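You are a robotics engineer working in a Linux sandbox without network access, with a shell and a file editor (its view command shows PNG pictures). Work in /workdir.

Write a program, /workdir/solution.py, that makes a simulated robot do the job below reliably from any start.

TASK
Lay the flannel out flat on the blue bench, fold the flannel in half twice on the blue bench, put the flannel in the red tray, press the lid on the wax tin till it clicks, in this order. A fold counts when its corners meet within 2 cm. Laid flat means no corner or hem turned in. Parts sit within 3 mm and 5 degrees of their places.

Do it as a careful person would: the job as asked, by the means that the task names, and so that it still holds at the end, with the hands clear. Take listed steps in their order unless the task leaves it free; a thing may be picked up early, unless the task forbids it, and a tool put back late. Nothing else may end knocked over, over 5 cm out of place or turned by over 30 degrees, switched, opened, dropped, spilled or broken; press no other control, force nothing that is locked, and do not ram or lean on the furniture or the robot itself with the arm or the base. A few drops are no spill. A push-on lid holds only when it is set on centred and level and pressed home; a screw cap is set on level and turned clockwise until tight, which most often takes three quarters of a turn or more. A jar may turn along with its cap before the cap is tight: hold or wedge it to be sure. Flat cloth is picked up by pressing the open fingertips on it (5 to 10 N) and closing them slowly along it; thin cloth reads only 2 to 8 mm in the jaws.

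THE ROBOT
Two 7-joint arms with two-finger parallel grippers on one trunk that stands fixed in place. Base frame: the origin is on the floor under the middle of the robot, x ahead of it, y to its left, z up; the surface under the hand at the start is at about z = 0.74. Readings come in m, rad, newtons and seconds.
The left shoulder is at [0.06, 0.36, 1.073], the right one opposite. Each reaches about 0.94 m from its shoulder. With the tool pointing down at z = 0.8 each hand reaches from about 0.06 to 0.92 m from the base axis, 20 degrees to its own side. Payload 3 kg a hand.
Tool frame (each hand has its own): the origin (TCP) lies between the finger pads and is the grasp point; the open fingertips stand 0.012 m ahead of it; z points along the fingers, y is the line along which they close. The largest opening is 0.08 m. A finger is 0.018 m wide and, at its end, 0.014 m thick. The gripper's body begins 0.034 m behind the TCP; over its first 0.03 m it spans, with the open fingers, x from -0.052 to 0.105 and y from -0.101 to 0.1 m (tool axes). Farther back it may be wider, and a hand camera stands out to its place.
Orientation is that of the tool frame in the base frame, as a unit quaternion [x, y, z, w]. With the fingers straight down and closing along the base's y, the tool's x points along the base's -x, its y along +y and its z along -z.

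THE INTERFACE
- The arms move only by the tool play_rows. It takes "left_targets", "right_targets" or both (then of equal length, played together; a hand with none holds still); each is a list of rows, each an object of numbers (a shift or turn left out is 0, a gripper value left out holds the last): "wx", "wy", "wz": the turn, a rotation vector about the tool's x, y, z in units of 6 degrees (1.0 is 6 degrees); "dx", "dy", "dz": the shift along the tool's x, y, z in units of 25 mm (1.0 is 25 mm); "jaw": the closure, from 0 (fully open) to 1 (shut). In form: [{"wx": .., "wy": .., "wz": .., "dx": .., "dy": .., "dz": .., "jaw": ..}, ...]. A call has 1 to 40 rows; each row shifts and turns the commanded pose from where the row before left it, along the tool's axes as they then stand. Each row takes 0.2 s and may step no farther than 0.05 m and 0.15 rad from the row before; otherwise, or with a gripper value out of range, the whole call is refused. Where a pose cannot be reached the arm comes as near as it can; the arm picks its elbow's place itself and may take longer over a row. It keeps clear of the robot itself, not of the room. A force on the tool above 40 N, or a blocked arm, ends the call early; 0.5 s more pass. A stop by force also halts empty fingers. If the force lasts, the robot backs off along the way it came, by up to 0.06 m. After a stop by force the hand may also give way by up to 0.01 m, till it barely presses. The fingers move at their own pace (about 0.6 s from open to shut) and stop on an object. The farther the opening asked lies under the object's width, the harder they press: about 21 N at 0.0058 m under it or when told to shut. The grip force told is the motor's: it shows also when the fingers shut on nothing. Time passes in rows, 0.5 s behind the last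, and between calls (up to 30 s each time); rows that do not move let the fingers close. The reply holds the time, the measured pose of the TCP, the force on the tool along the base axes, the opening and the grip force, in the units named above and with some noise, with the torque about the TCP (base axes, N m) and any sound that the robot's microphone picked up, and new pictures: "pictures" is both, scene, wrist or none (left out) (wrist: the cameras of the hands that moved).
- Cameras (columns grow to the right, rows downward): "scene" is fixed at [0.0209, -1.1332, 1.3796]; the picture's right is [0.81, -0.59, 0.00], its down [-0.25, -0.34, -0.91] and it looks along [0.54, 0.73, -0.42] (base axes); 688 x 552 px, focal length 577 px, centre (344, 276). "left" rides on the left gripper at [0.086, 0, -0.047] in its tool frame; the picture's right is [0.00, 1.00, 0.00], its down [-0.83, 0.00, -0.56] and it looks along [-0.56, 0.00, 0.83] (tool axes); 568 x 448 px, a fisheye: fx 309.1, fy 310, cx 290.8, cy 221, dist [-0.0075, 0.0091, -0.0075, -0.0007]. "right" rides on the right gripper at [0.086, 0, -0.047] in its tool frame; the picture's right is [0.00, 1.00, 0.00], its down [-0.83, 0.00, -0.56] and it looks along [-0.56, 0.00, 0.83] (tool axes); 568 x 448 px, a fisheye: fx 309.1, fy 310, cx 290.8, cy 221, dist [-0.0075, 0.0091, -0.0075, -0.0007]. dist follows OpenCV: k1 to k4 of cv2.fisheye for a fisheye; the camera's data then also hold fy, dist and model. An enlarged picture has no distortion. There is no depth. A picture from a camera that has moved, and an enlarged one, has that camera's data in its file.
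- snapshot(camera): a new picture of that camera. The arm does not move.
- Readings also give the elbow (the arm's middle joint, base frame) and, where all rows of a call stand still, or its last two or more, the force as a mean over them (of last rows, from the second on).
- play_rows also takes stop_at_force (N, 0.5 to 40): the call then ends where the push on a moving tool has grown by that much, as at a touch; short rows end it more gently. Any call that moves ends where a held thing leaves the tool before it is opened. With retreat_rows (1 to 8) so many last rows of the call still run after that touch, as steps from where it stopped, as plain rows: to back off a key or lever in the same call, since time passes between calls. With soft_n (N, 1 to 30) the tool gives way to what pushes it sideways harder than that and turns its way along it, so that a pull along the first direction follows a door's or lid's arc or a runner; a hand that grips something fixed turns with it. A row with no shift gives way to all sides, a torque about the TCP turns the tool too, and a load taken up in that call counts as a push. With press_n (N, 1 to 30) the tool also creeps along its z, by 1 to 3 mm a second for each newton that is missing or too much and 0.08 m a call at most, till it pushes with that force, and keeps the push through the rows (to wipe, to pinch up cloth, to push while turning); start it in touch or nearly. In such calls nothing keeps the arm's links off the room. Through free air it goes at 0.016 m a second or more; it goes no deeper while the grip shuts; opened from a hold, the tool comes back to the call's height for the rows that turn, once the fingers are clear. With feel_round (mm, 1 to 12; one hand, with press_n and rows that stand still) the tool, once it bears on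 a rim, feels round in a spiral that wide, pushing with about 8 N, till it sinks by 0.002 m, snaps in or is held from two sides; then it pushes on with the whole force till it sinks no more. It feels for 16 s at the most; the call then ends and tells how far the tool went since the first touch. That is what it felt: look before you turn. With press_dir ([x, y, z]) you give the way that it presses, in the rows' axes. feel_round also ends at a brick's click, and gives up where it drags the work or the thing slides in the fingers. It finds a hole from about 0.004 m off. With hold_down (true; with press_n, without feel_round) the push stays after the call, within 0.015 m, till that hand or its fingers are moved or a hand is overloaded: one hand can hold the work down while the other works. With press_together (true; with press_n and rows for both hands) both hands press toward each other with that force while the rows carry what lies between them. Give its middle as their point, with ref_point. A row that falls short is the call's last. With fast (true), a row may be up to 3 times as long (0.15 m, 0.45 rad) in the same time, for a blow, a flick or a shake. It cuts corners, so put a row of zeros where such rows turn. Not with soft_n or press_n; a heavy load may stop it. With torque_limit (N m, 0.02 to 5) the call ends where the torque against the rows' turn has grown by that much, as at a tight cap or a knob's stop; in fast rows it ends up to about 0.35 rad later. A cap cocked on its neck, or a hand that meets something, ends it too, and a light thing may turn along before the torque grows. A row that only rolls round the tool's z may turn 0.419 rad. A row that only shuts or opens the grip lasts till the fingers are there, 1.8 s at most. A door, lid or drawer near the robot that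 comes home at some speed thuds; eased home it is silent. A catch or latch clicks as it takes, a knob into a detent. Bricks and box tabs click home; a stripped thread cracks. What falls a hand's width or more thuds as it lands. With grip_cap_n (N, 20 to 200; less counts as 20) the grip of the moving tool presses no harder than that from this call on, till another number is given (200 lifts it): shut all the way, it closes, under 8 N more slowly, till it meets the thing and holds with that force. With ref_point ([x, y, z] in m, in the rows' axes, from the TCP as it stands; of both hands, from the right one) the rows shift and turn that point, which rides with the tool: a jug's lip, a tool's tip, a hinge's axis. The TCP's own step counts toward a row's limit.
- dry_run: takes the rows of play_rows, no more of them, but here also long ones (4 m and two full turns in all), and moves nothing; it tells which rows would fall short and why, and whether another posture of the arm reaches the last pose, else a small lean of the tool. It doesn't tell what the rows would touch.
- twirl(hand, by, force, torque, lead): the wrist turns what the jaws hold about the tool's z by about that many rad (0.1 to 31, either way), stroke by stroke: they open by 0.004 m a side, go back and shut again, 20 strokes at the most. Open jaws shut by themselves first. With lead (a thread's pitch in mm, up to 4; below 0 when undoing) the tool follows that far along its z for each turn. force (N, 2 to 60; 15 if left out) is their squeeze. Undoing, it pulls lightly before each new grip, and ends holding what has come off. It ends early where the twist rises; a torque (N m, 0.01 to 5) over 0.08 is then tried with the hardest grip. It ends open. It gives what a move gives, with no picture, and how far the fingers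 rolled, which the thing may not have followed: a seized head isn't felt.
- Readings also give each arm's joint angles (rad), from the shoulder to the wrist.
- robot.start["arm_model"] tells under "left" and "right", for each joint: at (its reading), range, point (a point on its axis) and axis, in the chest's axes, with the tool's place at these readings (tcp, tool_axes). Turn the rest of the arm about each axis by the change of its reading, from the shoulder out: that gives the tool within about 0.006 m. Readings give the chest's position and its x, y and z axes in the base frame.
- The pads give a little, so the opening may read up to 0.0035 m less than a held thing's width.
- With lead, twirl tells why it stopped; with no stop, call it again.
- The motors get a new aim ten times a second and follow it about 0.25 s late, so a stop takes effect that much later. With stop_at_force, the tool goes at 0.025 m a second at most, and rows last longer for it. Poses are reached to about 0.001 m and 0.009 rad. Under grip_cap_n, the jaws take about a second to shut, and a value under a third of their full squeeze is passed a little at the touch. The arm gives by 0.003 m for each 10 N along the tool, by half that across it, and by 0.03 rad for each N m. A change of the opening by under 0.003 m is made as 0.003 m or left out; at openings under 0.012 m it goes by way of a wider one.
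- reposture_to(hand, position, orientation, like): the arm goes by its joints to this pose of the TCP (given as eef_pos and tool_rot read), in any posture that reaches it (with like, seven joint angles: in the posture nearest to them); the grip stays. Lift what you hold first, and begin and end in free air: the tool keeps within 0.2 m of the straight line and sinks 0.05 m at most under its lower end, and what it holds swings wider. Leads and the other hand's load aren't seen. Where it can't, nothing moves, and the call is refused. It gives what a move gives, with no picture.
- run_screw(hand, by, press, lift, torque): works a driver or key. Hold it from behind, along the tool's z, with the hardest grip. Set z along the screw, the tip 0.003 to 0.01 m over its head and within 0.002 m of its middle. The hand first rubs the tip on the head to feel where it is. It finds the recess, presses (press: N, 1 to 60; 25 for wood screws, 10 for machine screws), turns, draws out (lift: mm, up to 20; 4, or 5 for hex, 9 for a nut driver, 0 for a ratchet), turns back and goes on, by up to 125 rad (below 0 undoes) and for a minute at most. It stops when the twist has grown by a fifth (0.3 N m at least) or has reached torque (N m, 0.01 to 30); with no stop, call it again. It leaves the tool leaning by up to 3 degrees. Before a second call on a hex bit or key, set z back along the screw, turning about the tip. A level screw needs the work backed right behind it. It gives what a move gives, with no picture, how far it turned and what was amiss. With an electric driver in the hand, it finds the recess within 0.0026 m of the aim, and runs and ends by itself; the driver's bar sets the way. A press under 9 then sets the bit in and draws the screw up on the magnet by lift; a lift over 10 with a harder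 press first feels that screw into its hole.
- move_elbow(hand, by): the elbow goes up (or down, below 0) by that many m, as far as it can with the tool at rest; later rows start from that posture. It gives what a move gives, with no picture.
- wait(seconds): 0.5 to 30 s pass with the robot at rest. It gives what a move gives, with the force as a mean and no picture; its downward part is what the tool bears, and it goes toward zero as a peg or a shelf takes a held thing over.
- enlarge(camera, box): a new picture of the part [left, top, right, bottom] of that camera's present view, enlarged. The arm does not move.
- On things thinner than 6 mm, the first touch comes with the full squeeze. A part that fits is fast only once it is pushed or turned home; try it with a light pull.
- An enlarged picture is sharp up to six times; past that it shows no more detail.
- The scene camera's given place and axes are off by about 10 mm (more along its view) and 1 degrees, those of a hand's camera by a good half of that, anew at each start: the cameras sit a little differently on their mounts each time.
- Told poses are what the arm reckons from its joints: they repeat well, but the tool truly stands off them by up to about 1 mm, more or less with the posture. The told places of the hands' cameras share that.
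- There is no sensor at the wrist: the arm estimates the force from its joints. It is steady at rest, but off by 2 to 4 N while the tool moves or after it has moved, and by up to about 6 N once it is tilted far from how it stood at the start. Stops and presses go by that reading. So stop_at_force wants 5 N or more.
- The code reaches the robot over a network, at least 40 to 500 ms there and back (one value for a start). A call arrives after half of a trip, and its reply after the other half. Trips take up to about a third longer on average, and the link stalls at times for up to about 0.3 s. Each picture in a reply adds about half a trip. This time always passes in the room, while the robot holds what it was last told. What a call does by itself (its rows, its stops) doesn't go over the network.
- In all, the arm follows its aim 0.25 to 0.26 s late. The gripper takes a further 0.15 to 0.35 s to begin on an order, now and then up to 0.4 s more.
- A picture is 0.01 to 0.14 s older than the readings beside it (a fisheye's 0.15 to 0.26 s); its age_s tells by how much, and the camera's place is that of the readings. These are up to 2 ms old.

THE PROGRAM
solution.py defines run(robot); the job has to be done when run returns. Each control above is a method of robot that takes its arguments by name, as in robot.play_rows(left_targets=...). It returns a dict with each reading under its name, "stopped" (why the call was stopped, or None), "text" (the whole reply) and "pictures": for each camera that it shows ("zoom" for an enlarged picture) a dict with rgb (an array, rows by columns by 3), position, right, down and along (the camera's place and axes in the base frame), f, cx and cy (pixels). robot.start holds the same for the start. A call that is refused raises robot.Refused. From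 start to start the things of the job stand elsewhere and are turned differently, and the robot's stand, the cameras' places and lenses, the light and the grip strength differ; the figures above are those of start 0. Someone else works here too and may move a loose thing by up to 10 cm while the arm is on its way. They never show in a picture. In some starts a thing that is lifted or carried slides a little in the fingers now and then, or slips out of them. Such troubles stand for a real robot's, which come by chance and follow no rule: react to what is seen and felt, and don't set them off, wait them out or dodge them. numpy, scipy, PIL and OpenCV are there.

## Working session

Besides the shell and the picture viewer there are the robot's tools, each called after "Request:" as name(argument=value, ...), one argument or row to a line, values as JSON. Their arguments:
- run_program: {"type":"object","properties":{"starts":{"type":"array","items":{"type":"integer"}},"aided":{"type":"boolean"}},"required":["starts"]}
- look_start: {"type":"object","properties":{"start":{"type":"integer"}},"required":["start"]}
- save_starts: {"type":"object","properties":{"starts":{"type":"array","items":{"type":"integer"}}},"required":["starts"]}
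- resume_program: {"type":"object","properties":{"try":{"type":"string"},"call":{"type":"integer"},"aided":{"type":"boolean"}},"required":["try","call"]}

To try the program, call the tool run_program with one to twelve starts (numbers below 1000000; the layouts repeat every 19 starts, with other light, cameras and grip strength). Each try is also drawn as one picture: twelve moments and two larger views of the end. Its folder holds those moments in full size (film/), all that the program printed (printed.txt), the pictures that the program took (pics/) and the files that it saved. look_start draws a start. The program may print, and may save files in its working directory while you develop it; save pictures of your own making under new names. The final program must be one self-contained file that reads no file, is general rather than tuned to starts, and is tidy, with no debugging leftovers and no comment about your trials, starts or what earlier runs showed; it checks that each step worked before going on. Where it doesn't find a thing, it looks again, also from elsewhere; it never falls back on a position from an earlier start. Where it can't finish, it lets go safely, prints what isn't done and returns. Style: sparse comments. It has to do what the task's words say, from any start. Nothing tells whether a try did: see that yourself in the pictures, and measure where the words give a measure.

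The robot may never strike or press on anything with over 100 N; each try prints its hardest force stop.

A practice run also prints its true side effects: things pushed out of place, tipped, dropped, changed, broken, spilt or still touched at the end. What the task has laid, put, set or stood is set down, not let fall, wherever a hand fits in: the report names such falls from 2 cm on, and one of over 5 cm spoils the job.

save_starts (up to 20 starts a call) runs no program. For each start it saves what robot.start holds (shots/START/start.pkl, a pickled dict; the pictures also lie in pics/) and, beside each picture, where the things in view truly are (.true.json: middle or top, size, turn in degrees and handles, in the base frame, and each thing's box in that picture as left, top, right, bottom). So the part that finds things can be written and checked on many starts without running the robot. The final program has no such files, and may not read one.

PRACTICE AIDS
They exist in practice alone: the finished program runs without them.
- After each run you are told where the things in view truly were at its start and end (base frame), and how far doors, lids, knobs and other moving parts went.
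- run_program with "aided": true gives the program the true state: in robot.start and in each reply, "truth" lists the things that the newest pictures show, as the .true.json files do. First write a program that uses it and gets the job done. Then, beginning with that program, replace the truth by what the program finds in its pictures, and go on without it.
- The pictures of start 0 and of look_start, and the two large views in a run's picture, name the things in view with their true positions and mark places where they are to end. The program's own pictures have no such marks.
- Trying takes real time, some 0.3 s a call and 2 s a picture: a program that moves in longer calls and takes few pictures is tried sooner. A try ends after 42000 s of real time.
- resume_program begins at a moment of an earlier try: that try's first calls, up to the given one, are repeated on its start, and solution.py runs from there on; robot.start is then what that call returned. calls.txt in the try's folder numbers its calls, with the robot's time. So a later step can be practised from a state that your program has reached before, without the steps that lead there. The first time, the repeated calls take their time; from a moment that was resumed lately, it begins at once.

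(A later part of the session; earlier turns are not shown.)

```bash
cd /workdir; sed -n 301,580p src/e_job.py; cat src/f_lid.py src/g_run.py
```

```text
            if self.arms.can(*self.approach(pair), self.narrowed(pair).at(TOUCH + 0.22)):
                log('HOLD', ('rim', 'hem', 'whole')[kind], 'again' * bool(again), a, b, pair.turn, pair.span, pair.yaws)  # DBG
                return pair, kind, again
            tried.append(pair)
        return None, None, False

    def shake_out(self, cloth):
        """Lifts the flannel with one hand, so that it falls open, and lays it down anew."""
        sharp = [t.point for t in sorted(cloth.tips, key=lambda t: t.angle)][:1] or [cloth.middle]
        grasps = [grasp for _, grasp in rim_grasps(cloth) if self.fresh(grasp[0])]
        for spot, closing in sorted(grasps, key=lambda grasp: norm(grasp[0] - sharp[0])):
            for hand in sorted(HANDS, key=lambda h: -spare_reach(h, spot, TOUCH)):
                yaws = [wrap(bearing(closing) - 90 + 70 * SIDE[h], 180) - 70 * SIDE[h] if h == hand else -90 * SIDE[h] for h in HANDS]
                pair = Pair(spot - [0, SIDE[hand] * 0.14], 0, 0.28, yaws)
                if spare_reach(hand, spot, TOUCH) > 0 and self.bench.fingers_fit(pair.at(0)[hand]) and pair.clear():
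                    self.draw(cloth, pair)  # DBG
                    log('HOLD shake', hand)  # DBG
                    self.pinch(pair, cloth, [hand])
                    self.arms.move(pair.at(TOUCH + 0.2))
                    self.stuck, self.lifted = False, True
                    return self.let_go()
        raise GiveUp('the flannel is out of reach')

    def wipe(self, cloth, corner):
        """Holds the flannel down with one hand and wipes a corner outward with the other, if the arms can."""
        arms, out = self.arms, unit(corner - cloth.middle)
        wiper, holder = HANDS if out[1] > 0 else HANDS[::-1]
        first, last = (Pair.of(*(pose(corner - out * (back if h == wiper else 0.26), 0, 0) for h in HANDS)).but(yaws=[-90, 90])
                       for back in (0.07, -0.005))
        if not (self.bench.in_reach(last.at(TOUCH)) and self.bench.grid.read(self.bench.room, corner) > 0.025
                and arms.can(*self.cell.route(first, HOVER), first.at(TOUCH), last.at(TOUCH))):
            return False
        self.draw(cloth, first)  # DBG
        log('HOLD wipe', corner)  # DBG
        self.wiped = True
        self.hover(first, cloth, 0.0)
        self.reach_down(first, HANDS, 7)
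        arms.stay([holder], 4, press_n=16, hold_down=True)
        arms.slide({wiper: last.at(0)[wiper]}, 7)
        arms.move({wiper: last.at(TOUCH + 0.03)[wiper]})
        return True

    def spreading_track(self, end, way, over_edge):
        """Draws the hanging cloth over the bench's edge, or else lets it touch down with the longest run-up."""
        across = abs(np.sin(np.radians(end.yaws))).min()
        last = 0.02 + (GATHER + 0.01) * across
        landing = [(last + 0.02 - 0.028 * across, 0.035), (last, 0.008)]
        to_edge = self.to_edge(end)
        if over_edge:
            gap = to_edge + 0.05
            return self.track(end, way, [(gap, 0.37), (gap, 0.25), (gap, 0.14), (gap - 0.05, 0.12), (gap - 0.15, 0.075)] + landing)
        for run_up in np.arange(0.48 if way < 0 else min(0.44, to_edge + 0.01), 0.2, -0.01):
            track = self.track(end, way, [(run_up, 0.325), (0.3 * run_up + 0.7 * last, 0.125)] + landing)
            if self.bench.in_reach(track[0][0].at(track[0][1])):
                break
        return track

    def spread(self, cloth):
        """Lifts the flannel with both hands, pulls it taut and lays it out behind them."""
        pair, kind, again = (None, None, False) if self.stuck else self.choose_hold(cloth)
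        if pair is None:
            return self.shake_out(cloth)
        self.draw(cloth, pair)  # DBG
        # A hem is laid down with the same face up, or it would be turned over.
        way = 1 if kind == RIM else -int(np.sign((cloth.middle - pair.middle) @ heading(pair.turn)))
        over_edge = way > 0 and (kind != RIM or cloth.area > 0.62 * CLOTH ** 2)
        pair = self.pinch(pair, cloth)
        high = TOUCH + 0.37
        lifted = pair.but(middle=(pair.middle + cloth.middle) / 2)
        level = pair.but(middle=[0.55, -0.1], turn=0)
        self.carry(pair.at(TOUCH + 0.06), lifted.at(TOUCH + 0.22), *lifted.sweep(level, TOUCH + 0.3, high))
        level = self.tighten(level, high)
        lead = BESIDE + GATHER * abs(np.sin(np.radians(pair.yaws))).min()
        trailing = [(CLOTH - lead - BESIDE, s * 0.13) for s in (1, -1)]
        for end in (site for span in np.arange(level.span, 0.12, -0.04) for site in self.bench.sites(
                level.but(span=span), (CLOTH, CLOTH), [0, 4, -4, 8, -8, 13, -13, 19, -19], way, trailing, lead, 0.12)):
            track = self.spreading_track(end, way, over_edge)
            if self.arms.can(*self.path(level, high, track)):
                break
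        else:
            raise Mishap('no room to spread the flannel')
        log('LAY way', way, 'edge' * bool(over_edge), end.middle, end.turn, 'from', track[0][0].middle)  # DBG
        self.lay(track, 0.03)
        if kind == RIM:
            self.arms.jaws(HANDS, PINCH)
        else:
            self.smooth_out(end.but(span=end.span + end.slack() + 0.006))
        self.cell.spot = end.middle - way * heading(end.turn) * 0.15
        self.last_hold, self.last_line = kind, [self.arms.place(h)[:2] for h in HANDS]
        self.may_repeat = kind == WHOLE_HEM and not again
        self.missed, self.wiped = [], False

    # Folding

    def folding_track(self, end):
        """Drawn over the bench's edge, the layers stay taut and their corners come on last."""
        edge = self.to_edge(end)
        return self.track(end, 1, [(edge + 0.04, 0.2), (edge + 0.04, 0.125), (edge + 0.035, 0.06), (edge, 0.04),
                                   (edge - 0.05, 0.022), (edge - 0.1, 0.013), (0, 0.013)])

    def middle_holds(self, cloth, corners):
        """Pairs on a middle line of the piece, the best first."""
        middles = (corners + np.roll(corners, -1, 0)) / 2
        found = []
        for k in range(4) if self.stage == FLAT else (0, 2):
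            ends = middles[k], middles[k - 2]
            inward = unit(ends[1] - ends[0])
            inside = [CREASE if self.stage == HALF and way @ self.crease < 0 else BESIDE for way in (inward, -inward)]
            pair = Pair.of(pose(ends[0] + inside[0] * inward, 0, 0), pose(ends[1] - inside[1] * inward, 0, 0)).but(yaws=[-90, 90])
            if abs(pair.turn) < 105 and self.bench.in_reach(pair.at(TOUCH)) and all(map(self.bench.fingers_fit, pair.at(0).values())):
                # This corner will lie on top in the end, where nothing keeps a curl down.
                top = corners[norm(corners - ends[0] + CLOTH / 2 * heading(pair.turn)).argmin()]
                curl = sum(cloth.curl(top)) if self.stage == FLAT else 0
                found.append((max(curl, 0.008) + 3e-5 * abs(pair.turn + 10), pair))
        return [pair for _, pair in sorted(found, key=lambda hold: hold[0])]

    def plan_fold(self, cloth, corners):
        """The pair that takes the piece's middle line and the track along which it is laid down."""
        half = CLOTH / 2
        for pair in self.middle_holds(cloth, corners):
            if self.stage == FLAT:
                width, splays, then = CLOTH, (0,), [(0, 0), (half - 2 * BESIDE, 0)]
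            else:
                width, splays, then = half, (9, 12), [(0, s * pair.span / 2) for s in (1, -1)]
            sites = self.bench.sites(pair, (half, width), [0, 4, -4], 1, then, 0.02, 0.4, 0.03)
            for self.arms.splay, end in product(splays, sites):
                track = self.folding_track(end)
                if self.arms.can(*self.approach(pair), pair.at(TOUCH + 0.2), *self.path(pair, TOUCH + 0.2, track)):
                    return pair, track
        self.arms.splay = 0
        return None, None

    def fold(self, cloth, corners):
        """Lifts the piece by its middle line, so that both halves hang together, and lays it down."""
        pair, track = self.plan_fold(cloth, corners)
        if pair is None:
            self.stage = LOOSE
            return self.spread(cloth)
        self.draw(cloth, pair)  # DBG
        log('HOLD fold', self.stage, pair.middle, pair.turn, 'to', track[-1][0].middle, track[-1][0].turn)  # DBG
        if self.stage == FLAT:
            self.pinch(pair, cloth, HANDS, 8, FOLD_PINCH)
            self.one_layer = min(map(self.arms.width, HANDS))
        else:
            self.pinch_layers(pair, cloth)
        self.carry(pair.at(TOUCH + 0.2), step=0.035)
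        self.lay(track, 0.02)
        end = track[-1][0]
        self.crease = heading(end.turn)
        self.leave_crease(self.crease, self.stage == FLAT)
        self.cell.spot = end.middle - self.crease * CLOTH / 4
        self.last_hold, self.last_line = None, [p[:2] for p in end.at(0).values()]

    # Stowing

    def tray_track(self, pair, shift):
        """Drawn over the tray's near rim, the layers stay taut; the fingers stop short of its far wall."""
        middle, turn = self.bench.tray
        end = pair.but(middle=middle + (0.168 - TRAY_SIZE / 2) * heading(turn) + shift * heading(turn + 90), turn=turn)
        return self.track(end, 1, [(0.203, 0.19), (0.203, 0.15), (0.168, 0.14), (0.128, 0.105), (0.088, 0.06),
                                   (0.048, 0.04), (0.018, 0.022), (0, 0.017)])

    def plan_stow(self, corners):
        """The pair at both ends of the last crease, and the shift along the tray's rim that the arms can follow."""
        sides = np.roll(corners, -1, 0) - corners
        k = np.argmax(heading(bearing(sides) - 90) @ self.crease)
        turn = wrap(bearing(sides[k]) - 90)
        pair = Pair(corners[k] + sides[k] / 2 - INSIDE * heading(turn), turn, norm(sides[k]) - 2 * BESIDE, [-90, 90])
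        for shift, self.arms.splay in product((0, -0.014) if all(map(self.bench.fingers_fit, pair.at(0).values())) else (), (5, 9, 12)):
            track = self.tray_track(pair, shift)
            if self.arms.can(*self.approach(pair), pair.at(TOUCH + 0.19), *self.path(pair, TOUCH + 0.19, track)):
                return pair, shift
        raise GiveUp('the tray is out of reach')

    def take_crease(self, pair, cloth):
        """One finger of each hand holds the packet down while the other sweeps its last crease up."""
        arms, back = self.arms, -heading(pair.turn)
        self.hover(pair, cloth, SWEEP)
        self.reach_down(pair, HANDS, 5)
        self.pinched = True
        arms.jaws_beside(HANDS, 0.018, back, 0.004)
        arms.stay(HANDS, 1, pictures='wrist')  # DBG
        arms.move({h: arms.pose(h) + [0, 0, 0.008, 0, 0] for h in HANDS})
        arms.jaws(HANDS, 0.0105)
        arms.jaws(HANDS, 0, grip_cap_n=20)
        pair = pair.but(middle=arms.pair().middle)
        lift = [(0.003, 0.03), (0.03, 0.09), (0.08, 0.14), (0.1, 0.19)]
        self.carry(*(pair.but(middle=pair.middle + d * back).at(TOUCH + z) for d, z in lift), step=0.03)
        log('CREASE', arms.width('left'), arms.width('right'), self.one_layer)  # DBG

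    def stow(self, cloth, corners):
        arms, bench = self.arms, self.bench
        bench.tray = None
        self.cell.find_things()
        pair, shift = self.plan_stow(corners)
        self.draw(cloth, pair)  # DBG
        log('HOLD stow', pair.middle, pair.turn, shift, arms.splay)  # DBG
        self.take_crease(pair, cloth)
        track = self.tray_track(pair, shift)
        reply = self.carry(*self.path(arms.pair(), arms.height(), track[:1]), rest=3, pictures='wrist')
        tray = bench.tray
        bench.update_tray(self.cell.views(reply))
        if bench.tray is None or norm(bench.tray[0] - tray[0]) > 0.015:
            raise Mishap('the tray has moved')
        self.carry(*(p.at(z) for p, z in track[1:]), step=0.02)
        arms.stay(HANDS, 1, pictures='wrist')  # DBG
        self.leave_crease(heading(tray[1]), True)
        self.cell.spot = tray[0]

    def assess(self, cloth):
        """How far the flannel has come, and its corners."""
        in_tray = self.bench.to_tray(cloth.line).max() < -0.003
        for stage in sorted({FLAT, max(self.stage, FLAT), self.stage + 1}, reverse=True):
            corners = folded(cloth, min(stage, QUARTER))
            if corners is None or in_tray != (stage == STOWED) or corners[:, 0].min() < self.bench.edge - 0.003:
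                continue
            # A corner that stands up may keep its curl however often the flannel is laid anew.
            if stage == FLAT and corner_fault(cloth, corners) > 0.0078 + 0.0008 * self.curled:
                self.curled += 1
                break
            return stage, corners
        return LOOSE, None

    def step(self, cloth, corners):
        if self.stage == QUARTER:
            self.stow(cloth, corners)
        elif self.stage > LOOSE:
            self.fold(cloth, corners)
        else:
            corner = None if self.wiped else turned_corner(cloth)
            if corner is None or not self.wipe(cloth, corner):
                self.spread(cloth)

    def take_stock(self, cloth):
        """Sets the stage, and notes when the layers cling together so that they have to be shaken apart."""
        self.stage, corners = self.assess(cloth)
        small = self.stage == LOOSE and cloth.area < 0.56 * CLOTH ** 2
        self.doubled = (self.doubled + (self.last_hold in (HEM, WHOLE_HEM))) * small
        self.crumpled = (self.crumpled + 1) * small
        if self.doubled > 2 or self.crumpled > 7:
            self.stuck, self.doubled, self.crumpled = True, 0, 0
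        self.last_hold, self.pinched, self.lifted = None, False, False
        return corners

    def undone(self):
        return STEPS[self.stage + 1:]

    def do(self):
        for _ in range(ROUNDS):
            self.arms.splay = 0
            cloth = self.cell.survey(0.002 * max(1, self.stage + 2))
            corners = self.take_stock(cloth)
            log('STAGE', self.stage, 'call', self.arms.count, 'area %.2f' % (cloth.area / CLOTH ** 2))  # DBG
            if self.stage == STOWED:
                self.draw(cloth)  # DBG
                return
            try:
                self.step(cloth, corners)
            except Mishap as mishap:
                log('MISHAP', mishap)  # DBG
                # The outline does not show whether the layers have shifted.
                if self.pinched:
                    self.stage = LOOSE
                self.let_go()
        cloth = self.cell.survey(); self.draw(cloth); folded(cloth, 0)  # DBG
        raise GiveUp('the flannel would not come right')

    def draw(self, cloth, pair=None):  # DBG
        self.drawn = getattr(self, 'drawn', 0) + 1  # DBG
        g = Grid([0.25, -0.48 + 0.17 * (self.stage == STOWED)], [0.9, 0.25 + 0.17 * (self.stage == STOWED)], 0.0013)  # DBG
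        v = cloth.views[0]  # DBG
        im = g.warp(v, cloth.z, v.rgb)[0][..., ::-1].copy()  # DBG
        at = lambda p: tuple(int(round(a)) for a in g.cell(p))  # DBG
        [cv2.circle(im, at(p), 0, (0, 0, 0)) for p in cloth.line[::4]]  # DBG
        [cv2.putText(im, '%d' % t.angle, at(t.point), 0, 0.45, (0, 255, 0) if t.square else (255, 255, 255)) for t in cloth.tips]  # DBG
        [cv2.line(im, *map(at, fingertips(p)), (0, 0, 255) if h == 'right' else (255, 0, 0), 2) for h, p in (pair.at(0).items() if pair else [])]  # DBG
        [cv2.drawMarker(im, at(np.array(p)), (255, 0, 255), cv2.MARKER_CROSS, 7) for p in self.arms.truth.get('flannel', {}).get('own_corners', [])]  # DBG
        cv2.imwrite('d%02d_%03d.png' % (self.drawn, self.arms.count), im)  # DBG
        log('STATE', self.drawn, 'call', self.arms.count, 'area %.2f' % (cloth.area / CLOTH ** 2), [(round(t.angle), round(t.blunt * 1e3, 1), round(t.wavy * 1e3, 2), t.square and (cloth.hem(t, -1), cloth.hem(t, 1))) for t in cloth.tips])  # DBG


# ---------------------------------------------------------------- the lid

class Lid:
    HAND = 'right'
    GRIP = BENCH + 0.0145
    CARRY = GRIP + TIN_HEIGHT + 0.018
    SEATED = GRIP + TIN_HEIGHT - 0.0075

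    def __init__(self, cell):
        self.cell, self.arms, self.bench = cell, cell.arms, cell.bench
        self.yaw = 0.0

    def over(self, xy, z, **options):
        return self.arms.move({self.HAND: pose(xy, z, self.yaw)}, **options)

    def view(self, xy, z):
        return self.cell.views(self.over(xy, z, rest=2, pictures='wrist'))[0]

    def height(self):
        return self.arms.place(self.HAND)[2]

    def holding(self):
        return abs(self.arms.width(self.HAND) - 2 * LID_RADIUS) < 0.005

    def park(self):
        self.arms.move(*self.cell.route(Pair([0.42, -0.05], 0, 0.7, [0, 0]), 1.0), opening=0.08)

    def locate(self, name, find, z):
        """A thing's middle, from two opposite views, in which the camera's errors cancel."""
        near = getattr(self.bench, name)
        for _ in range(3 if near is not None else 0):
            easy, found = easy_yaw(self.HAND, near), []
            for self.yaw in sorted((easy - 90, easy + 90), key=lambda yaw: abs(yaw - self.yaw)):
                found.append(find(self.view(near, z + 0.09), near, z))
            seen = [circle[:2] for circle in found if circle is not None]
            if not seen:
                break
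            before, near = near, np.mean(seen, 0)
            log('FOUND', name, seen, near, {k: o['centre'] for k, o in self.arms.truth.items() if 'wax' in k})  # DBG
            if len(seen) == 2 and norm(seen[0] - seen[1]) < 0.012 and norm(near - before) < 0.02:
                setattr(self.bench, name, near)
                return near
        setattr(self.bench, name, None)
        self.cell.find_things()
        self.park()
        raise Mishap(f'the {name} is not to be seen')

    def in_hand(self, view):
        """The lid's ring in the tool's axes, as (x, y, radius), or None."""
        tcp = self.arms.place(self.HAND)
        circle = find_lid(view, tcp[:2], tcp[2] - self.GRIP + BENCH + LID_HEIGHT, 0.035)
        if circle is not None:
            return np.r_[self.arms.rotation(self.HAND).inv().apply([*(circle[:2] - tcp[:2]), 0])[:2], circle[2]]

    def pick_up(self, lid, tin):
        """Grips the lid; returns how it lies in the fingers."""
        easy = easy_yaw(self.HAND, (lid + tin) / 2)
        self.yaw = easy + wrap(bearing(lid - tin) - easy, 180)
        circle = find_lid(self.view(lid, BENCH + 0.07), lid, BENCH + LID_HEIGHT)
        if circle is None or norm(circle[:2] - lid) > 0.007:
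            raise Mishap('the lid has moved')
        self.over(lid, self.GRIP + 0.018)
        if self.over(lid, self.GRIP, stop_at_force=9)['stopped']:
            raise Mishap('something is in the way of the fingers')
        self.arms.jaws([self.HAND], 0, grip_cap_n=35)
        ring = self.in_hand(self.view(lid, self.GRIP + 0.002))
        if not self.holding() or ring is None or norm(ring[:2]) > 0.008:
            raise Mishap('the grip on the lid is off')
        return ring

    def check_grip(self, view, ring):
        now = self.in_hand(view) if self.holding() else None
        log('INHAND', ring, now)  # DBG
        if now is None or norm(now[:2] - ring[:2]) > 0.0012 or abs(now[2] - ring[2]) > 0.0004:
            raise Mishap('the lid has slipped')

    def set_on(self, lid, tin, ring):
        self.over(lid, self.CARRY)
        view = self.view(tin + 0.06 * heading(self.yaw), self.CARRY)
        self.check_grip(view, ring)
        circle = find_tin(view, tin, BENCH + TIN_HEIGHT)
        if circle is None or norm(circle[:2] - tin) > 0.008:
            raise Mishap('the tin has moved')
        self.check_grip(self.view(tin, self.CARRY - 0.008), ring)
        self.over(tin, self.SEATED, step=0.003, stop_at_force=6)
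        self.arms.stay([self.HAND], 4, press_n=7)
        if self.holding() and self.height() > self.SEATED + 0.002:
            self.arms.stay([self.HAND], 6, press_n=8, feel_round=3)
        if not self.holding() or self.height() > self.SEATED + 0.002:
            raise Mishap('the lid does not go on')

    def press_home(self):
        """Presses till it clicks: first in the grip, then with the shut fingers on its middle."""
        arms, hands = self.arms, [self.HAND]
        middle = arms.place(self.HAND)[:2]
        for force in (18, 30):
            if not arms.clicked:
                arms.stay(hands, 6, press_n=force)
        arms.jaws(hands, 0.075)
        self.over(middle, self.CARRY)
        if not arms.clicked:
            arms.jaws(hands, 0)
            self.over(middle, self.SEATED + 0.008, stop_at_force=9)
            arms.stay(hands, 8, press_n=30)
            if not arms.clicked:
                arms.play({self.HAND: [dict(dz=0.04)] * 8})
            self.over(middle, self.CARRY)
            arms.jaws(hands, 0.08)

    def let_go(self):
        """Puts the lid back where it lay, if it is still held."""
        if self.arms.width(self.HAND) < 0.07:
            if self.holding():
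                self.over(self.arms.place(self.HAND), self.CARRY + 0.01 if self.height() > self.GRIP + 0.01 else self.height())
                self.over(self.bench.lid, self.height())
                self.over(self.bench.lid, self.GRIP, stop_at_force=6)
            self.arms.jaws([self.HAND], 0.08)
        self.over(self.arms.place(self.HAND), max(self.height(), HOVER))

    def undone(self):
        return STEPS[-1:]

    def do(self):
        self.park()
        for _ in range(8):
            try:
                tin = self.locate('tin', find_tin, BENCH + TIN_HEIGHT)
                lid = self.locate('lid', find_lid, BENCH + LID_HEIGHT)
                ring = self.pick_up(lid, tin)
                self.arms.clicked = False
                self.set_on(lid, tin, ring)
                break
            except Mishap as mishap:
                log('MISHAP', mishap)  # DBG
                trouble = mishap
                self.let_go()
        else:
            raise GiveUp(trouble)
        self.press_home()
        top = BENCH + TIN_HEIGHT + 0.003
        if find_lid(self.view(tin, top + 0.09), tin, top) is None or not self.arms.clicked:
            raise GiveUp('the lid has not clicked home')
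        log('LID DONE', {k: (o['centre'], o['tilt']) for k, o in self.arms.truth.items() if 'wax' in k})  # DBG
        self.park()


def run(robot):
    cell = Cell(robot)
    job = None
    try:
        cell.begin()
        for kind in (Flannel, Lid):
            job = kind(cell)
            job.do()
    except (GiveUp, Mishap) as trouble:
        print(f'Stopped: {trouble}. Not done: {", ".join(job.undone() if job else STEPS)}.')
        with suppress(GiveUp, Mishap):
            if job:
                job.let_go()
            cell.arms.move(*cell.route(cell.arms.pair(), LOOK))
    else:
        print('The flannel lies folded in the tray and the lid has clicked home.')
```

```bash
cd /workdir; cat dev/hs.py | head -50; python3 dev/hs.py 045 | cut -c1-260; cat dev/m1.py; cat dev/build.sh; cat dev/sh.py; cat dev/vw.py
```

```text
import sys,glob,re
for d in sorted(glob.glob(f'/workdir/runs/{sys.argv[1]}*')):
    out=[];w='';t=0
    for l in open(d+'/log.txt'):
        if l.startswith('#') and ' t=' in l:
            ws=re.findall(r' w(\S+) g(\S+)',l)
            if ws and max(float(a) for a,_ in ws)<0.02: w='/'.join('%.0f'%(float(a)*1e4) for a,_ in ws)
            m=re.search(r't=(\S+)',l); t=float(m.group(1))
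        if l.startswith('STAGE'): p=l.split(); out.append(f"{'['+w+']' if w else ''} | {p[1] if p[1]!='-1' else ''}@{p[3]} a{p[5][-4:].lstrip('0')}"); w=''
        if l.startswith('HOLD'): out.append(' '.join(x for x in l.split()[1:3] if x[0].isalpha() or x in '01'))
        if l.startswith('TAUT'): out.append('T%.0f'%(float(l.split()[1])*100))
        if l.startswith('MISHAP'): out.append('!'+l[7:].strip()[-24:].replace(' ','_'))
        if l.startswith('LID DONE'): out.append('LID')
    print(d.split('/')[-1][4:],'t=%.0f'%t,' '.join(out))
start58 t=457  | @5 a.33 rim T39 [25/30] | @20 a.40 hem T22 [131/136] | @39 a.87 whole T25 [124/124] | 0@59 a1.02 fold 0 !the_flannel_has_moved  | 0@64 a1.01 fold 0 [28/25] | 1@80 a.51 fold 1 !the_flannel_has_moved  | 1@84 a.50 fold 1 !_layer_has_stayed_behind
start59 t=461  | @5 a.26 rim T16 [38/44] | @21 a.37 rim T31 [19/29] | @37 a.51 rim T36 [23/25] | @54 a.60 hem T18 [130/126] | 0@74 a.98 fold 0 [29/25] | 1@93 a.50 fold 1 !_layer_has_stayed_behind [23/46] | @115 a.41 hem T23 [128/126] | @137 a.93 whole T25 [124
start60 t=454  | @5 a.25 rim T22 [25/25] | @21 a.33 rim !the_flannel_has_moved  | @24 a.33 rim !a_pinch_has_missed [0/43] | @36 a.33 rim T27 [25/37] | @52 a.72 hem T24 [127/124] | @73 a.99 wipe [0/0] | @83 a.92 hem T25 [124/127] | @103 a1.00 hem T24 [124/127] 
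start61 t=486  | @5 a.27 rim !a_pinch_has_missed [21/0] | @17 a.29 rim !a_pinch_has_missed [0/24] | @27 a.30 rim T42 [24/21] | @42 a.41 hem T19 [126/126] | @62 a.56 whole !a_pinch_has_missed [24/0] | @74 a.55 rim !and_has_lost_the_flannel [24/3] | @89 a.31 rim
start63 t=477  | @5 a.30 rim T25 [22/32] | @19 a.54 hem T21 [124/136] | @40 a.88 hem T26 [128/128] | @60 a.86 hem T21 [132/124] | @81 a.99 whole T26 [124/132] | 0@103 a1.01 fold 0 !a_pinch_has_missed [20/0] | @116 a.95 whole T25 [126/124] | 0@138 a1.02 fold 0 
start66 t=492  | @5 a.25 rim T18 [42/27] | @21 a.38 rim T40 [25/32] | @36 a.60 hem T24 [133/127] | 0@57 a1.02 fold 0 [27/27] | 1@74 a.52 fold 1 !_layer_has_stayed_behind [30/42] | @98 a.40 hem T25 [127/125] | @118 a.56 rim !a_pinch_has_missed [0/27] | @130 a.5
start69 t=464  | @5 a.28 rim T34 [27/47] | @21 a.35 rim T27 [36/68] | @36 a.31 rim T30 [42/30] | @52 a.25 shake right  | @63 a.21 rim T28 !and_has_lost_the_flannel [19/0] | @84 a.23 rim T34 [32/25] | @99 a.47 whole !a_pinch_has_missed [0/19] | @109 a.48 shake 
start70 t=98  | @5 a.31 rim T23 [67/26] | @27 a.23 shake left
start71 t=52  | @5 a.22 shake right
start73 t=560  | @5 a.30 rim !a_pinch_has_missed [29/0] | @29 a.32 rim !a_pinch_has_missed [0/31] | @43 a.31 rim T31 [40/26] | @62 a.56 whole T25 [134/134] | 0@80 a.99 whole T25 [132/132] | 0@111 a1.01 whole T25 [130/130] | 0@141 a1.02 whole T25 [132/125] | 0@
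start74 t=455  | @5 a.31 rim !an_arm_fell_short [26/53] | @20 a.36 rim T32 [24/61] | @37 a.42 rim T26 [24/24] | @57 a.72 whole !a_pinch_has_missed [26/0] | @70 a.70 rim T29 [37/26] | @87 a.83 hem T24 [129/133] | 0@106 a1.01 fold 0 [17/26] | @125 a.51 whole T26
start75 t=461  | @5 a.30 rim !an_arm_fell_short [27/28] | @19 a.27 rim T28 [64/41] | @34 a.36 rim T29 [27/27] | @50 a.32 rim T21 [64/62] | @66 a.22 shake right !a_pinch_has_missed  | @75 a.22 shake right  | @87 a.25 hem T22 [127/129] | @108 a.36 shake right  |
_step = Flannel.step
def _limited(self, cloth, corners):
    if self.stage == LOOSE and self.arms.state['t'] > 450:
        self.draw(cloth)
        raise GiveUp('out of practice time')
    _step(self, cloth, corners)
Flannel.step = _limited
#!/bin/bash
cd /workdir; F=""; for n in "$@"; do F="$F dev/$n.py"; done; cat src/[a-g]_*.py $F > solution.py; python3 -m py_compile solution.py && wc -l solution.py
"""Short view of a log."""
import sys,re,glob
for d in sorted(glob.glob(f'/workdir/runs/{sys.argv[1]}*')):
    L=open(d+'/log.txt').read().splitlines()
    a,b=(int(x) for x in sys.argv[2:4]) if len(sys.argv)>3 else (0,1e9)
    n=0
    for l in L:
        m=re.match(r'#(\d+) (\S+) t=(\S+) real=(\S+) stop=(.*?) l:',l)
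        if l.startswith('#'): n=int(l[1:].split()[0])
        if not a<=n<=b: continue
        if m:
            P=re.findall(r'([lr]):\[([^\]]*)\] F\[([^\]]*)\] w(\S+) g(\S+)',l)
            print('#%s t=%s'%(m[1],m[3]),*['%s %s Fz%s w%.1f g%.0f'%(h,' '.join('%.3f'%float(v) for v in p.split()[:3]),F.split(',')[2],float(w)*1e3,float(g)) for h,p,F,w,g in P],'' if m[5]=='None' else m[5][:95])
        elif not l.startswith(('TRAY','SITE')): print(l[:170])
"""vw.py RUN first last [hands] [box]: pictures taken between two calls."""
from ld import *
d=glob.glob('/workdir/runs/'+sys.argv[1]+'*')[0]; a,b=int(sys.argv[2]),int(sys.argv[3]); hands=[h for h in HANDS if h[0] in (sys.argv[4] if len(sys.argv)>4 else 'lr')]
box=eval(sys.argv[5]) if len(sys.argv)>5 else (134,60,434,400); cols=[]; last=None
for l,fs,true in events(d):
    if l.startswith('#') and fs is not last:
        last=fs; n=int(l[1:].split()[0])
        if a<=n<=b and fs:
            ims=[cv2.imread(fs[h])[box[1]:box[3],box[0]:box[2]].copy() for h in hands if h in fs]
            cv2.putText(ims[0],str(n),(4,16),0,.6,(255,255,255),2)
            if len(ims)==len(hands): cols.append(np.vstack(ims))
im=np.hstack(cols); f=min(2,1500/im.shape[1]); cv2.imwrite(os.environ.get('O','/workdir/tmp/m.png'),cv2.resize(im,None,fx=f,fy=f,interpolation=cv2.INTER_CUBIC))
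```

```bash
cd /workdir; python3 dev/hs.py 045 | sed 's/ | /\n    /g' | awk '/^start/{print} !/^start/{printf "%s |", $0; c++; if(c%4==0) print ""}' | tr -s ' ' | cut -c1-330; ls runs | tr '\n' ' ' | cut -c1-3000; ls runs/045_start61 runs/045_start61/pics | head -60; ls dev
```

```text
start58 t=457 
 @5 a.33 rim T39 [25/30] | @20 a.40 hem T22 [131/136] | @39 a.87 whole T25 [124/124] | 0@59 a1.02 fold 0 !the_flannel_has_moved |
 0@64 a1.01 fold 0 [28/25] | 1@80 a.51 fold 1 !the_flannel_has_moved | 1@84 a.50 fold 1 !_layer_has_stayed_behind [30/51] | @108 a.39 hem T25 [129/131] |
 0@127 a1.00 fold 0 !the_flannel_has_moved | 0@131 a.99 fold 0 [28/28] | 1@147 a.51 fold 1 !the_flannel_has_moved | 1@151 a.50 fold 1 [37/39] |
 2@178 a.26 stow [44/23] | @198 a.27 rim T17 [35/28] | @215 a.52 |start59 t=461 
 @5 a.26 rim T16 [38/44] |
 @21 a.37 rim T31 [19/29] | @37 a.51 rim T36 [23/25] | @54 a.60 hem T18 [130/126] | 0@74 a.98 fold 0 [29/25] |
 1@93 a.50 fold 1 !_layer_has_stayed_behind [23/46] | @115 a.41 hem T23 [128/126] | @137 a.93 whole T25 [124/132] | 0@157 a1.00 fold 0 [23/25] |
 1@176 a.50 fold 1 !_is_now_the_measured_one [34/44] | @209 a.20 |start60 t=454 
 @5 a.25 rim T22 [25/25] | @21 a.33 rim !the_flannel_has_moved |
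 @24 a.33 rim !a_pinch_has_missed [0/43] | @36 a.33 rim T27 [25/37] | @52 a.72 hem T24 [127/124] | @73 a.99 wipe [0/0] |
 @83 a.92 hem T25 [124/127] | @103 a1.00 hem T24 [124/127] | @123 a.98 whole T26 [133/133] | 0@144 a1.03 fold 0 [25/25] |
 1@162 a.52 fold 1 !_layer_has_stayed_behind [31/50] | @186 a.41 hem T25 [127/130] | @205 a.48 rim T28 [25/25] | @220 a.70 |
start61 t=486 
 @5 a.27 rim !a_pinch_has_missed [21/0] | @17 a.29 rim !a_pinch_has_missed [0/24] | @27 a.30 rim T42 [24/21] | @42 a.41 hem T19 [126/126] |
 @62 a.56 whole !a_pinch_has_missed [24/0] | @74 a.55 rim !and_has_lost_the_flannel [24/3] | @89 a.31 rim !and_has_lost_the_flannel [28/0] | @105 a.28 rim T19 [42/24] |
 @121 a.32 rim T34 [42/24] | @137 a.43 hem T21 [126/129] | @157 a.72 hem !a_pinch_has_missed [24/0] | @168 a.74 hem T23 [129/123] |
 @187 a.99 whole T25 [123/123] | @206 a.97 |start63 t=477 
 @5 a.30 rim T25 [22/32] | @19 a.54 hem T21 [124/136] |
 @40 a.88 hem T26 [128/128] | @60 a.86 hem T21 [132/124] | @81 a.99 whole T26 [124/132] | 0@103 a1.01 fold 0 !a_pinch_has_missed [20/0] |
 @116 a.95 whole T25 [126/124] | 0@138 a1.02 fold 0 [16/26] | @155 a.51 hem T25 [124/130] | 0@175 a1.02 fold 0 [26/26] |
 1@193 a.52 fold 1 !_layer_has_stayed_behind [32/50] | @214 a.39 |start66 t=492 
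 @5 a.25 rim T18 [42/27] | @21 a.38 rim T40 [25/32] |
 @36 a.60 hem T24 [133/127] | 0@57 a1.02 fold 0 [27/27] | 1@74 a.52 fold 1 !_layer_has_stayed_behind [30/42] | @98 a.40 hem T25 [127/125] |
 @118 a.56 rim !a_pinch_has_missed [0/27] | @130 a.53 rim T41 !_is_now_the_measured_one [23/23] | @146 a.26 rim T35 [120/27] | @162 a.44 hem T20 [133/131] |
 @181 a.47 rim T19 [34/34] | @197 a.43 hem T32 [129/133] | @216 a.55 |start69 t=464 
 @5 a.28 rim T34 [27/47] |
 @21 a.35 rim T27 [36/68] | @36 a.31 rim T30 [42/30] | @52 a.25 shake right | @63 a.21 rim T28 !and_has_lost_the_flannel [19/0] |
 @84 a.23 rim T34 [32/25] | @99 a.47 whole !a_pinch_has_missed [0/19] | @109 a.48 shake left | @120 a.23 rim T29 [44/23] |
 @134 a.38 hem !a_pinch_has_missed [123/0] | @145 a.37 rim T21 [27/51] | @162 a.30 rim !an_arm_fell_short [27/42] | @182 a.23 rim T27 [53/38] |
 @199 a.26 rim T22 [40/25] | @214 a.34 |start70 t=98 
 @5 a.31 rim T23 [67/26] | @27 a.23 shake left |
start71 t=52 
 @5 a.22 shake right |start73 t=560 
 @5 a.30 rim !a_pinch_has_missed [29/0] | @29 a.32 rim !a_pinch_has_missed [0/31] | @43 a.31 rim T31 [40/26] |
 @62 a.56 whole T25 [134/134] | 0@80 a.99 whole T25 [132/132] | 0@111 a1.01 whole T25 [130/130] | 0@141 a1.02 whole T25 [132/125] |
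 0@170 a1.02 whole T25 [125/132] | 0@205 a.98 hem T24 [132/132] | 0@236 a1.02 whole T25 [125/132] | 0@262 a1.02 whole T25 [132/123] |
 0@292 a1.03 whole T26 [125/125] | @324 a.98 |start74 t=455 
 @5 a.31 rim !an_arm_fell_short [26/53] | @20 a.36 rim T32 [24/61] |
 @37 a.42 rim T26 [24/24] | @57 a.72 whole !a_pinch_has_missed [26/0] | @70 a.70 rim T29 [37/26] | @87 a.83 hem T24 [129/133] |
 0@106 a1.01 fold 0 [17/26] | @125 a.51 whole T26 [129/133] | 0@146 a1.02 fold 0 [26/26] | 1@164 a.51 fold 1 !_layer_has_stayed_behind [32/49] |
 @185 a.40 |start75 t=461 
 @5 a.30 rim !an_arm_fell_short [27/28] | @19 a.27 rim T28 [64/41] | @34 a.36 rim T29 [27/27] |
 @50 a.32 rim T21 [64/62] | @66 a.22 shake right !a_pinch_has_missed | @75 a.22 shake right | @87 a.25 hem T22 [127/129] |
 @108 a.36 shake right | @120 a.25 rim T21 [35/36] | @136 a.32 hem !an_arm_fell_short [49/27] | @150 a.24 rim T25 [39/43] |
 @168 a.26 rim T21 [48/39] | @184 a.24 shake right | @195 a.17 |
002_start0 003_start1 003_start2 003_start3 003_start4 003_start5 003_start6 003_start7 003_start8 004_start1 004_start3 004_start5 004_start6 004_start7 004_start8 005_start3 006_start3 007_start0 007_start1 007_start2 007_start3 007_start4 007_start6 008_start3 009_start3 010_start0 010_start1 010_start10 010_start13 010_start2 010_start3 010_start4 010_start6 010_start8 010_start9 011_start4 012_start0 012_start1 012_start10 012_start11 012_start2 012_start3 012_start4 012_start5 012_start6 012_start7 012_start8 012_start9 013_start10 014_start10 015_start11 016_start10 017_start10 018_start11 019_start1 019_start11 019_start12 019_start14 019_start3 019_start4 020_start11 021_start11 022_start11 023_start11 024_start11 025_start20 025_start21 025_start25 025_start28 025_start32 025_start37 026_start32 027_start32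 028_start32 029_start32 030_start32 031_start32 032_start32 033_start32 034_start32 035_start38 035_start39 035_start40 035_start41 035_start42 035_start43 035_start44 035_start45 035_start47 035_start52 035_start55 035_start56 036_start38 037_start43 038_start38 039_start38 040_start38 041_start0 042_start38 043_start0 044_start38 045_start58 045_start59 045_start60 045_start61 045_start63 045_start66 045_start69 045_start70 045_start71 045_start73 045_start74 045_start75 
runs/045_start61:
cal.pkl
calls.txt
d01_006.png
d02_018.png
d03_028.png
d04_043.png
d05_063.png
d06_075.png
d07_090.png
d08_106.png
d09_122.png
d10_139.png
d11_158.png
d12_169.png
d13_188.png
d14_206.png
film
film.png
log.txt
pics
printed.txt
solution.py

runs/045_start61/pics:
000_left.json
000_left.png
000_right.json
000_right.png
000_scene.json
000_scene.png
001_left.json
001_left.png
001_right.json
001_right.png
002_left.json
002_left.png
002_right.json
002_right.png
004_left.json
004_left.png
004_right.json
004_right.png
009_left.json
009_left.png
009_right.json
009_right.png
021_left.json
021_left.png
021_right.json
021_right.png
024_left.json
024_left.png
024_right.json
024_right.png
034_left.json
034_left.png
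034_right.json
034_right.png
037_left.json
ag.py
at.py
build.sh
cal.py
cal.sh
cc.py
cl.py
co.py
col.py
cor.py
cu.py
dm.py
ds.py
e1.py
e2.py
e3.py
e4.py
e5.py
ed.py
ex.py
f1.py
f2.py
fa.py
fake.py
fakebot.py
fb.py
fk.sh
fp.py
hold.py
hs.py
k1.py
k2.py
l1.py
lay.py
ld.py
lg.sh
lib0.py
log.txt
m1.py
m2.py
me.py
mk.py
p1.py
p2.py
pp.py
pq.py
q1.py
r1.py
r2.py
r3.py
s1.py
sh.py
show.py
sp.py
states.pkl
t1.py
t2.py
t3.py
t4.py
t5.py
t6.py
t7.py
t8.py
t9.py
tl.py
tr.py
tv.py
v1.py
v2.py
v3.py
vis.py
vw.py
which.py
x1.py
x2.py
x3.py
x4.py
x5.py
x6.py
x7.py
xl.py
zc.py
```

```bash
cd /workdir; cat dev/dm.py; cat dev/ld.py; cat dev/sp.py | head -40
```

```text
import sys,glob,cv2,os
sys.path.insert(0,'/workdir'); from mont import mont
r=sys.argv[1]; w=int(sys.argv[2]) if len(sys.argv)>2 else 300
rows=[sorted(glob.glob(d+'/d[0-9]*.png')) for d in sorted(glob.glob(f'/workdir/runs/{r}*'))]
n=int(sys.argv[3]) if len(sys.argv)>3 else max(map(len,rows))
import numpy as np
ims=[];lab=[]
for row in rows:
    for k in range(-(-len(row)//n)*n):
        if k<len(row): ims.append(row[k]); lab.append(row[k].split('/')[-2][9:]+' '+os.path.basename(row[k])[:-4])
        else: ims.append(np.zeros((10,100,3),np.uint8)); lab.append('')
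cv2.imwrite('/workdir/tmp/m.png',mont(ims,n,w,lab))
"""Loads the surveys of logged runs: for d, s in surveys('035')."""
import sys,re,glob,os,json,pickle,numpy as np,cv2
src=''.join(open(f).read() for f in sorted(glob.glob('/workdir/src/[a-g]_*.py'))).replace("LOG = open('log.txt', 'a')","LOG = open('/dev/null', 'a')")
exec(src,globals())
def picture(f):
    p=json.load(open(f[:-4]+'.json')); p['rgb']=cv2.imread(f)[...,::-1]; return p
def events(d):
    """Yields (line, newest picture files, newest true corners)."""
    nums=sorted({int(os.path.basename(f)[:3]) for f in glob.glob(d+'/pics/*t.json')})[1:]; k=-1; true=None; fs={}
    for l in open(d+'/log.txt'):
        if l.startswith('#') and 'play_rows' in l and l.strip().endswith(']'):
            k+=1; fs={h:f'{d}/pics/{nums[k]:03d}_{h}.png' for h in HANDS if k<len(nums) and os.path.exists(f'{d}/pics/{nums[k]:03d}_{h}.png')}
        if 'TRUE' in l: true=np.array(eval(re.search(r'\[\[.*\]\]',l).group(0)))
        yield l,fs,true
def views_of(d,fs):
    m=pickle.load(open(d+'/cal.pkl','rb'))[0]; return [View(picture(f),h,m[h]) for h,f in fs.items()]
def surveys(*prefixes):
    for d in sorted(x for p in prefixes for x in glob.glob(f'/workdir/runs/{p}*')):
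        if not os.path.exists(d+'/cal.pkl') or not os.path.exists(d+'/log.txt'): continue
        for l,fs,true in events(d):
            if l.startswith('STAGE') and len(l.split())>5: yield d,int(l.split()[1]),int(l.split()[3]),float(l.split()[-1]),fs,true
def short(d): return d.split('/')[-1][:3]+'_'+d.split('start')[1]
"""dev/sp.py 'HOLD stow' 0,1,2 RUNS...: wrist pictures after a marker (index among picture-taking calls)."""
import sys,glob,os,cv2
sys.path.insert(0,'/workdir'); from mont import mont
mark=sys.argv[1]; which=[int(x) for x in sys.argv[2].split(',')]; hands=sys.argv[3].split(','); ims=[];lab=[]
for r in sys.argv[4:]:
  for d in sorted(glob.glob(f'/workdir/runs/{r}*')):
    nums=sorted({int(os.path.basename(f)[:3]) for f in glob.glob(d+'/pics/*t.json')})[1:]
    k=-1; n=None
    for l in open(d+'/log.txt'):
        if l.startswith(mark): n=0
        if l.startswith('STAGE'): n=None
        if l.startswith('#') and 'play_rows' in l and l.strip().endswith(']'):
            k+=1
            if n is not None:
                if n in which:
                    for h in hands:
                        f=f'{d}/pics/{nums[k]:03d}_{h}.png'
                        if os.path.exists(f): ims.append(cv2.imread(f)); lab.append(f"{d.split('start')[1]} {l.split()[0]} {h}")
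                n+=1
cv2.imwrite('/workdir/tmp/m.png',mont(ims,int(os.environ.get('C',4)),int(os.environ.get('W',420)),lab))
```

```bash
cd /workdir; python3 dev/dm.py 045_start69 330 5; cp tmp/m.png tmp/a.png; python3 dev/dm.py 045_start75 330 5; cp tmp/m.png tmp/b.png; python3 dev/dm.py 045_start61 330 5; cp tmp/m.png tmp/c.png
```

```text
(no output)
```

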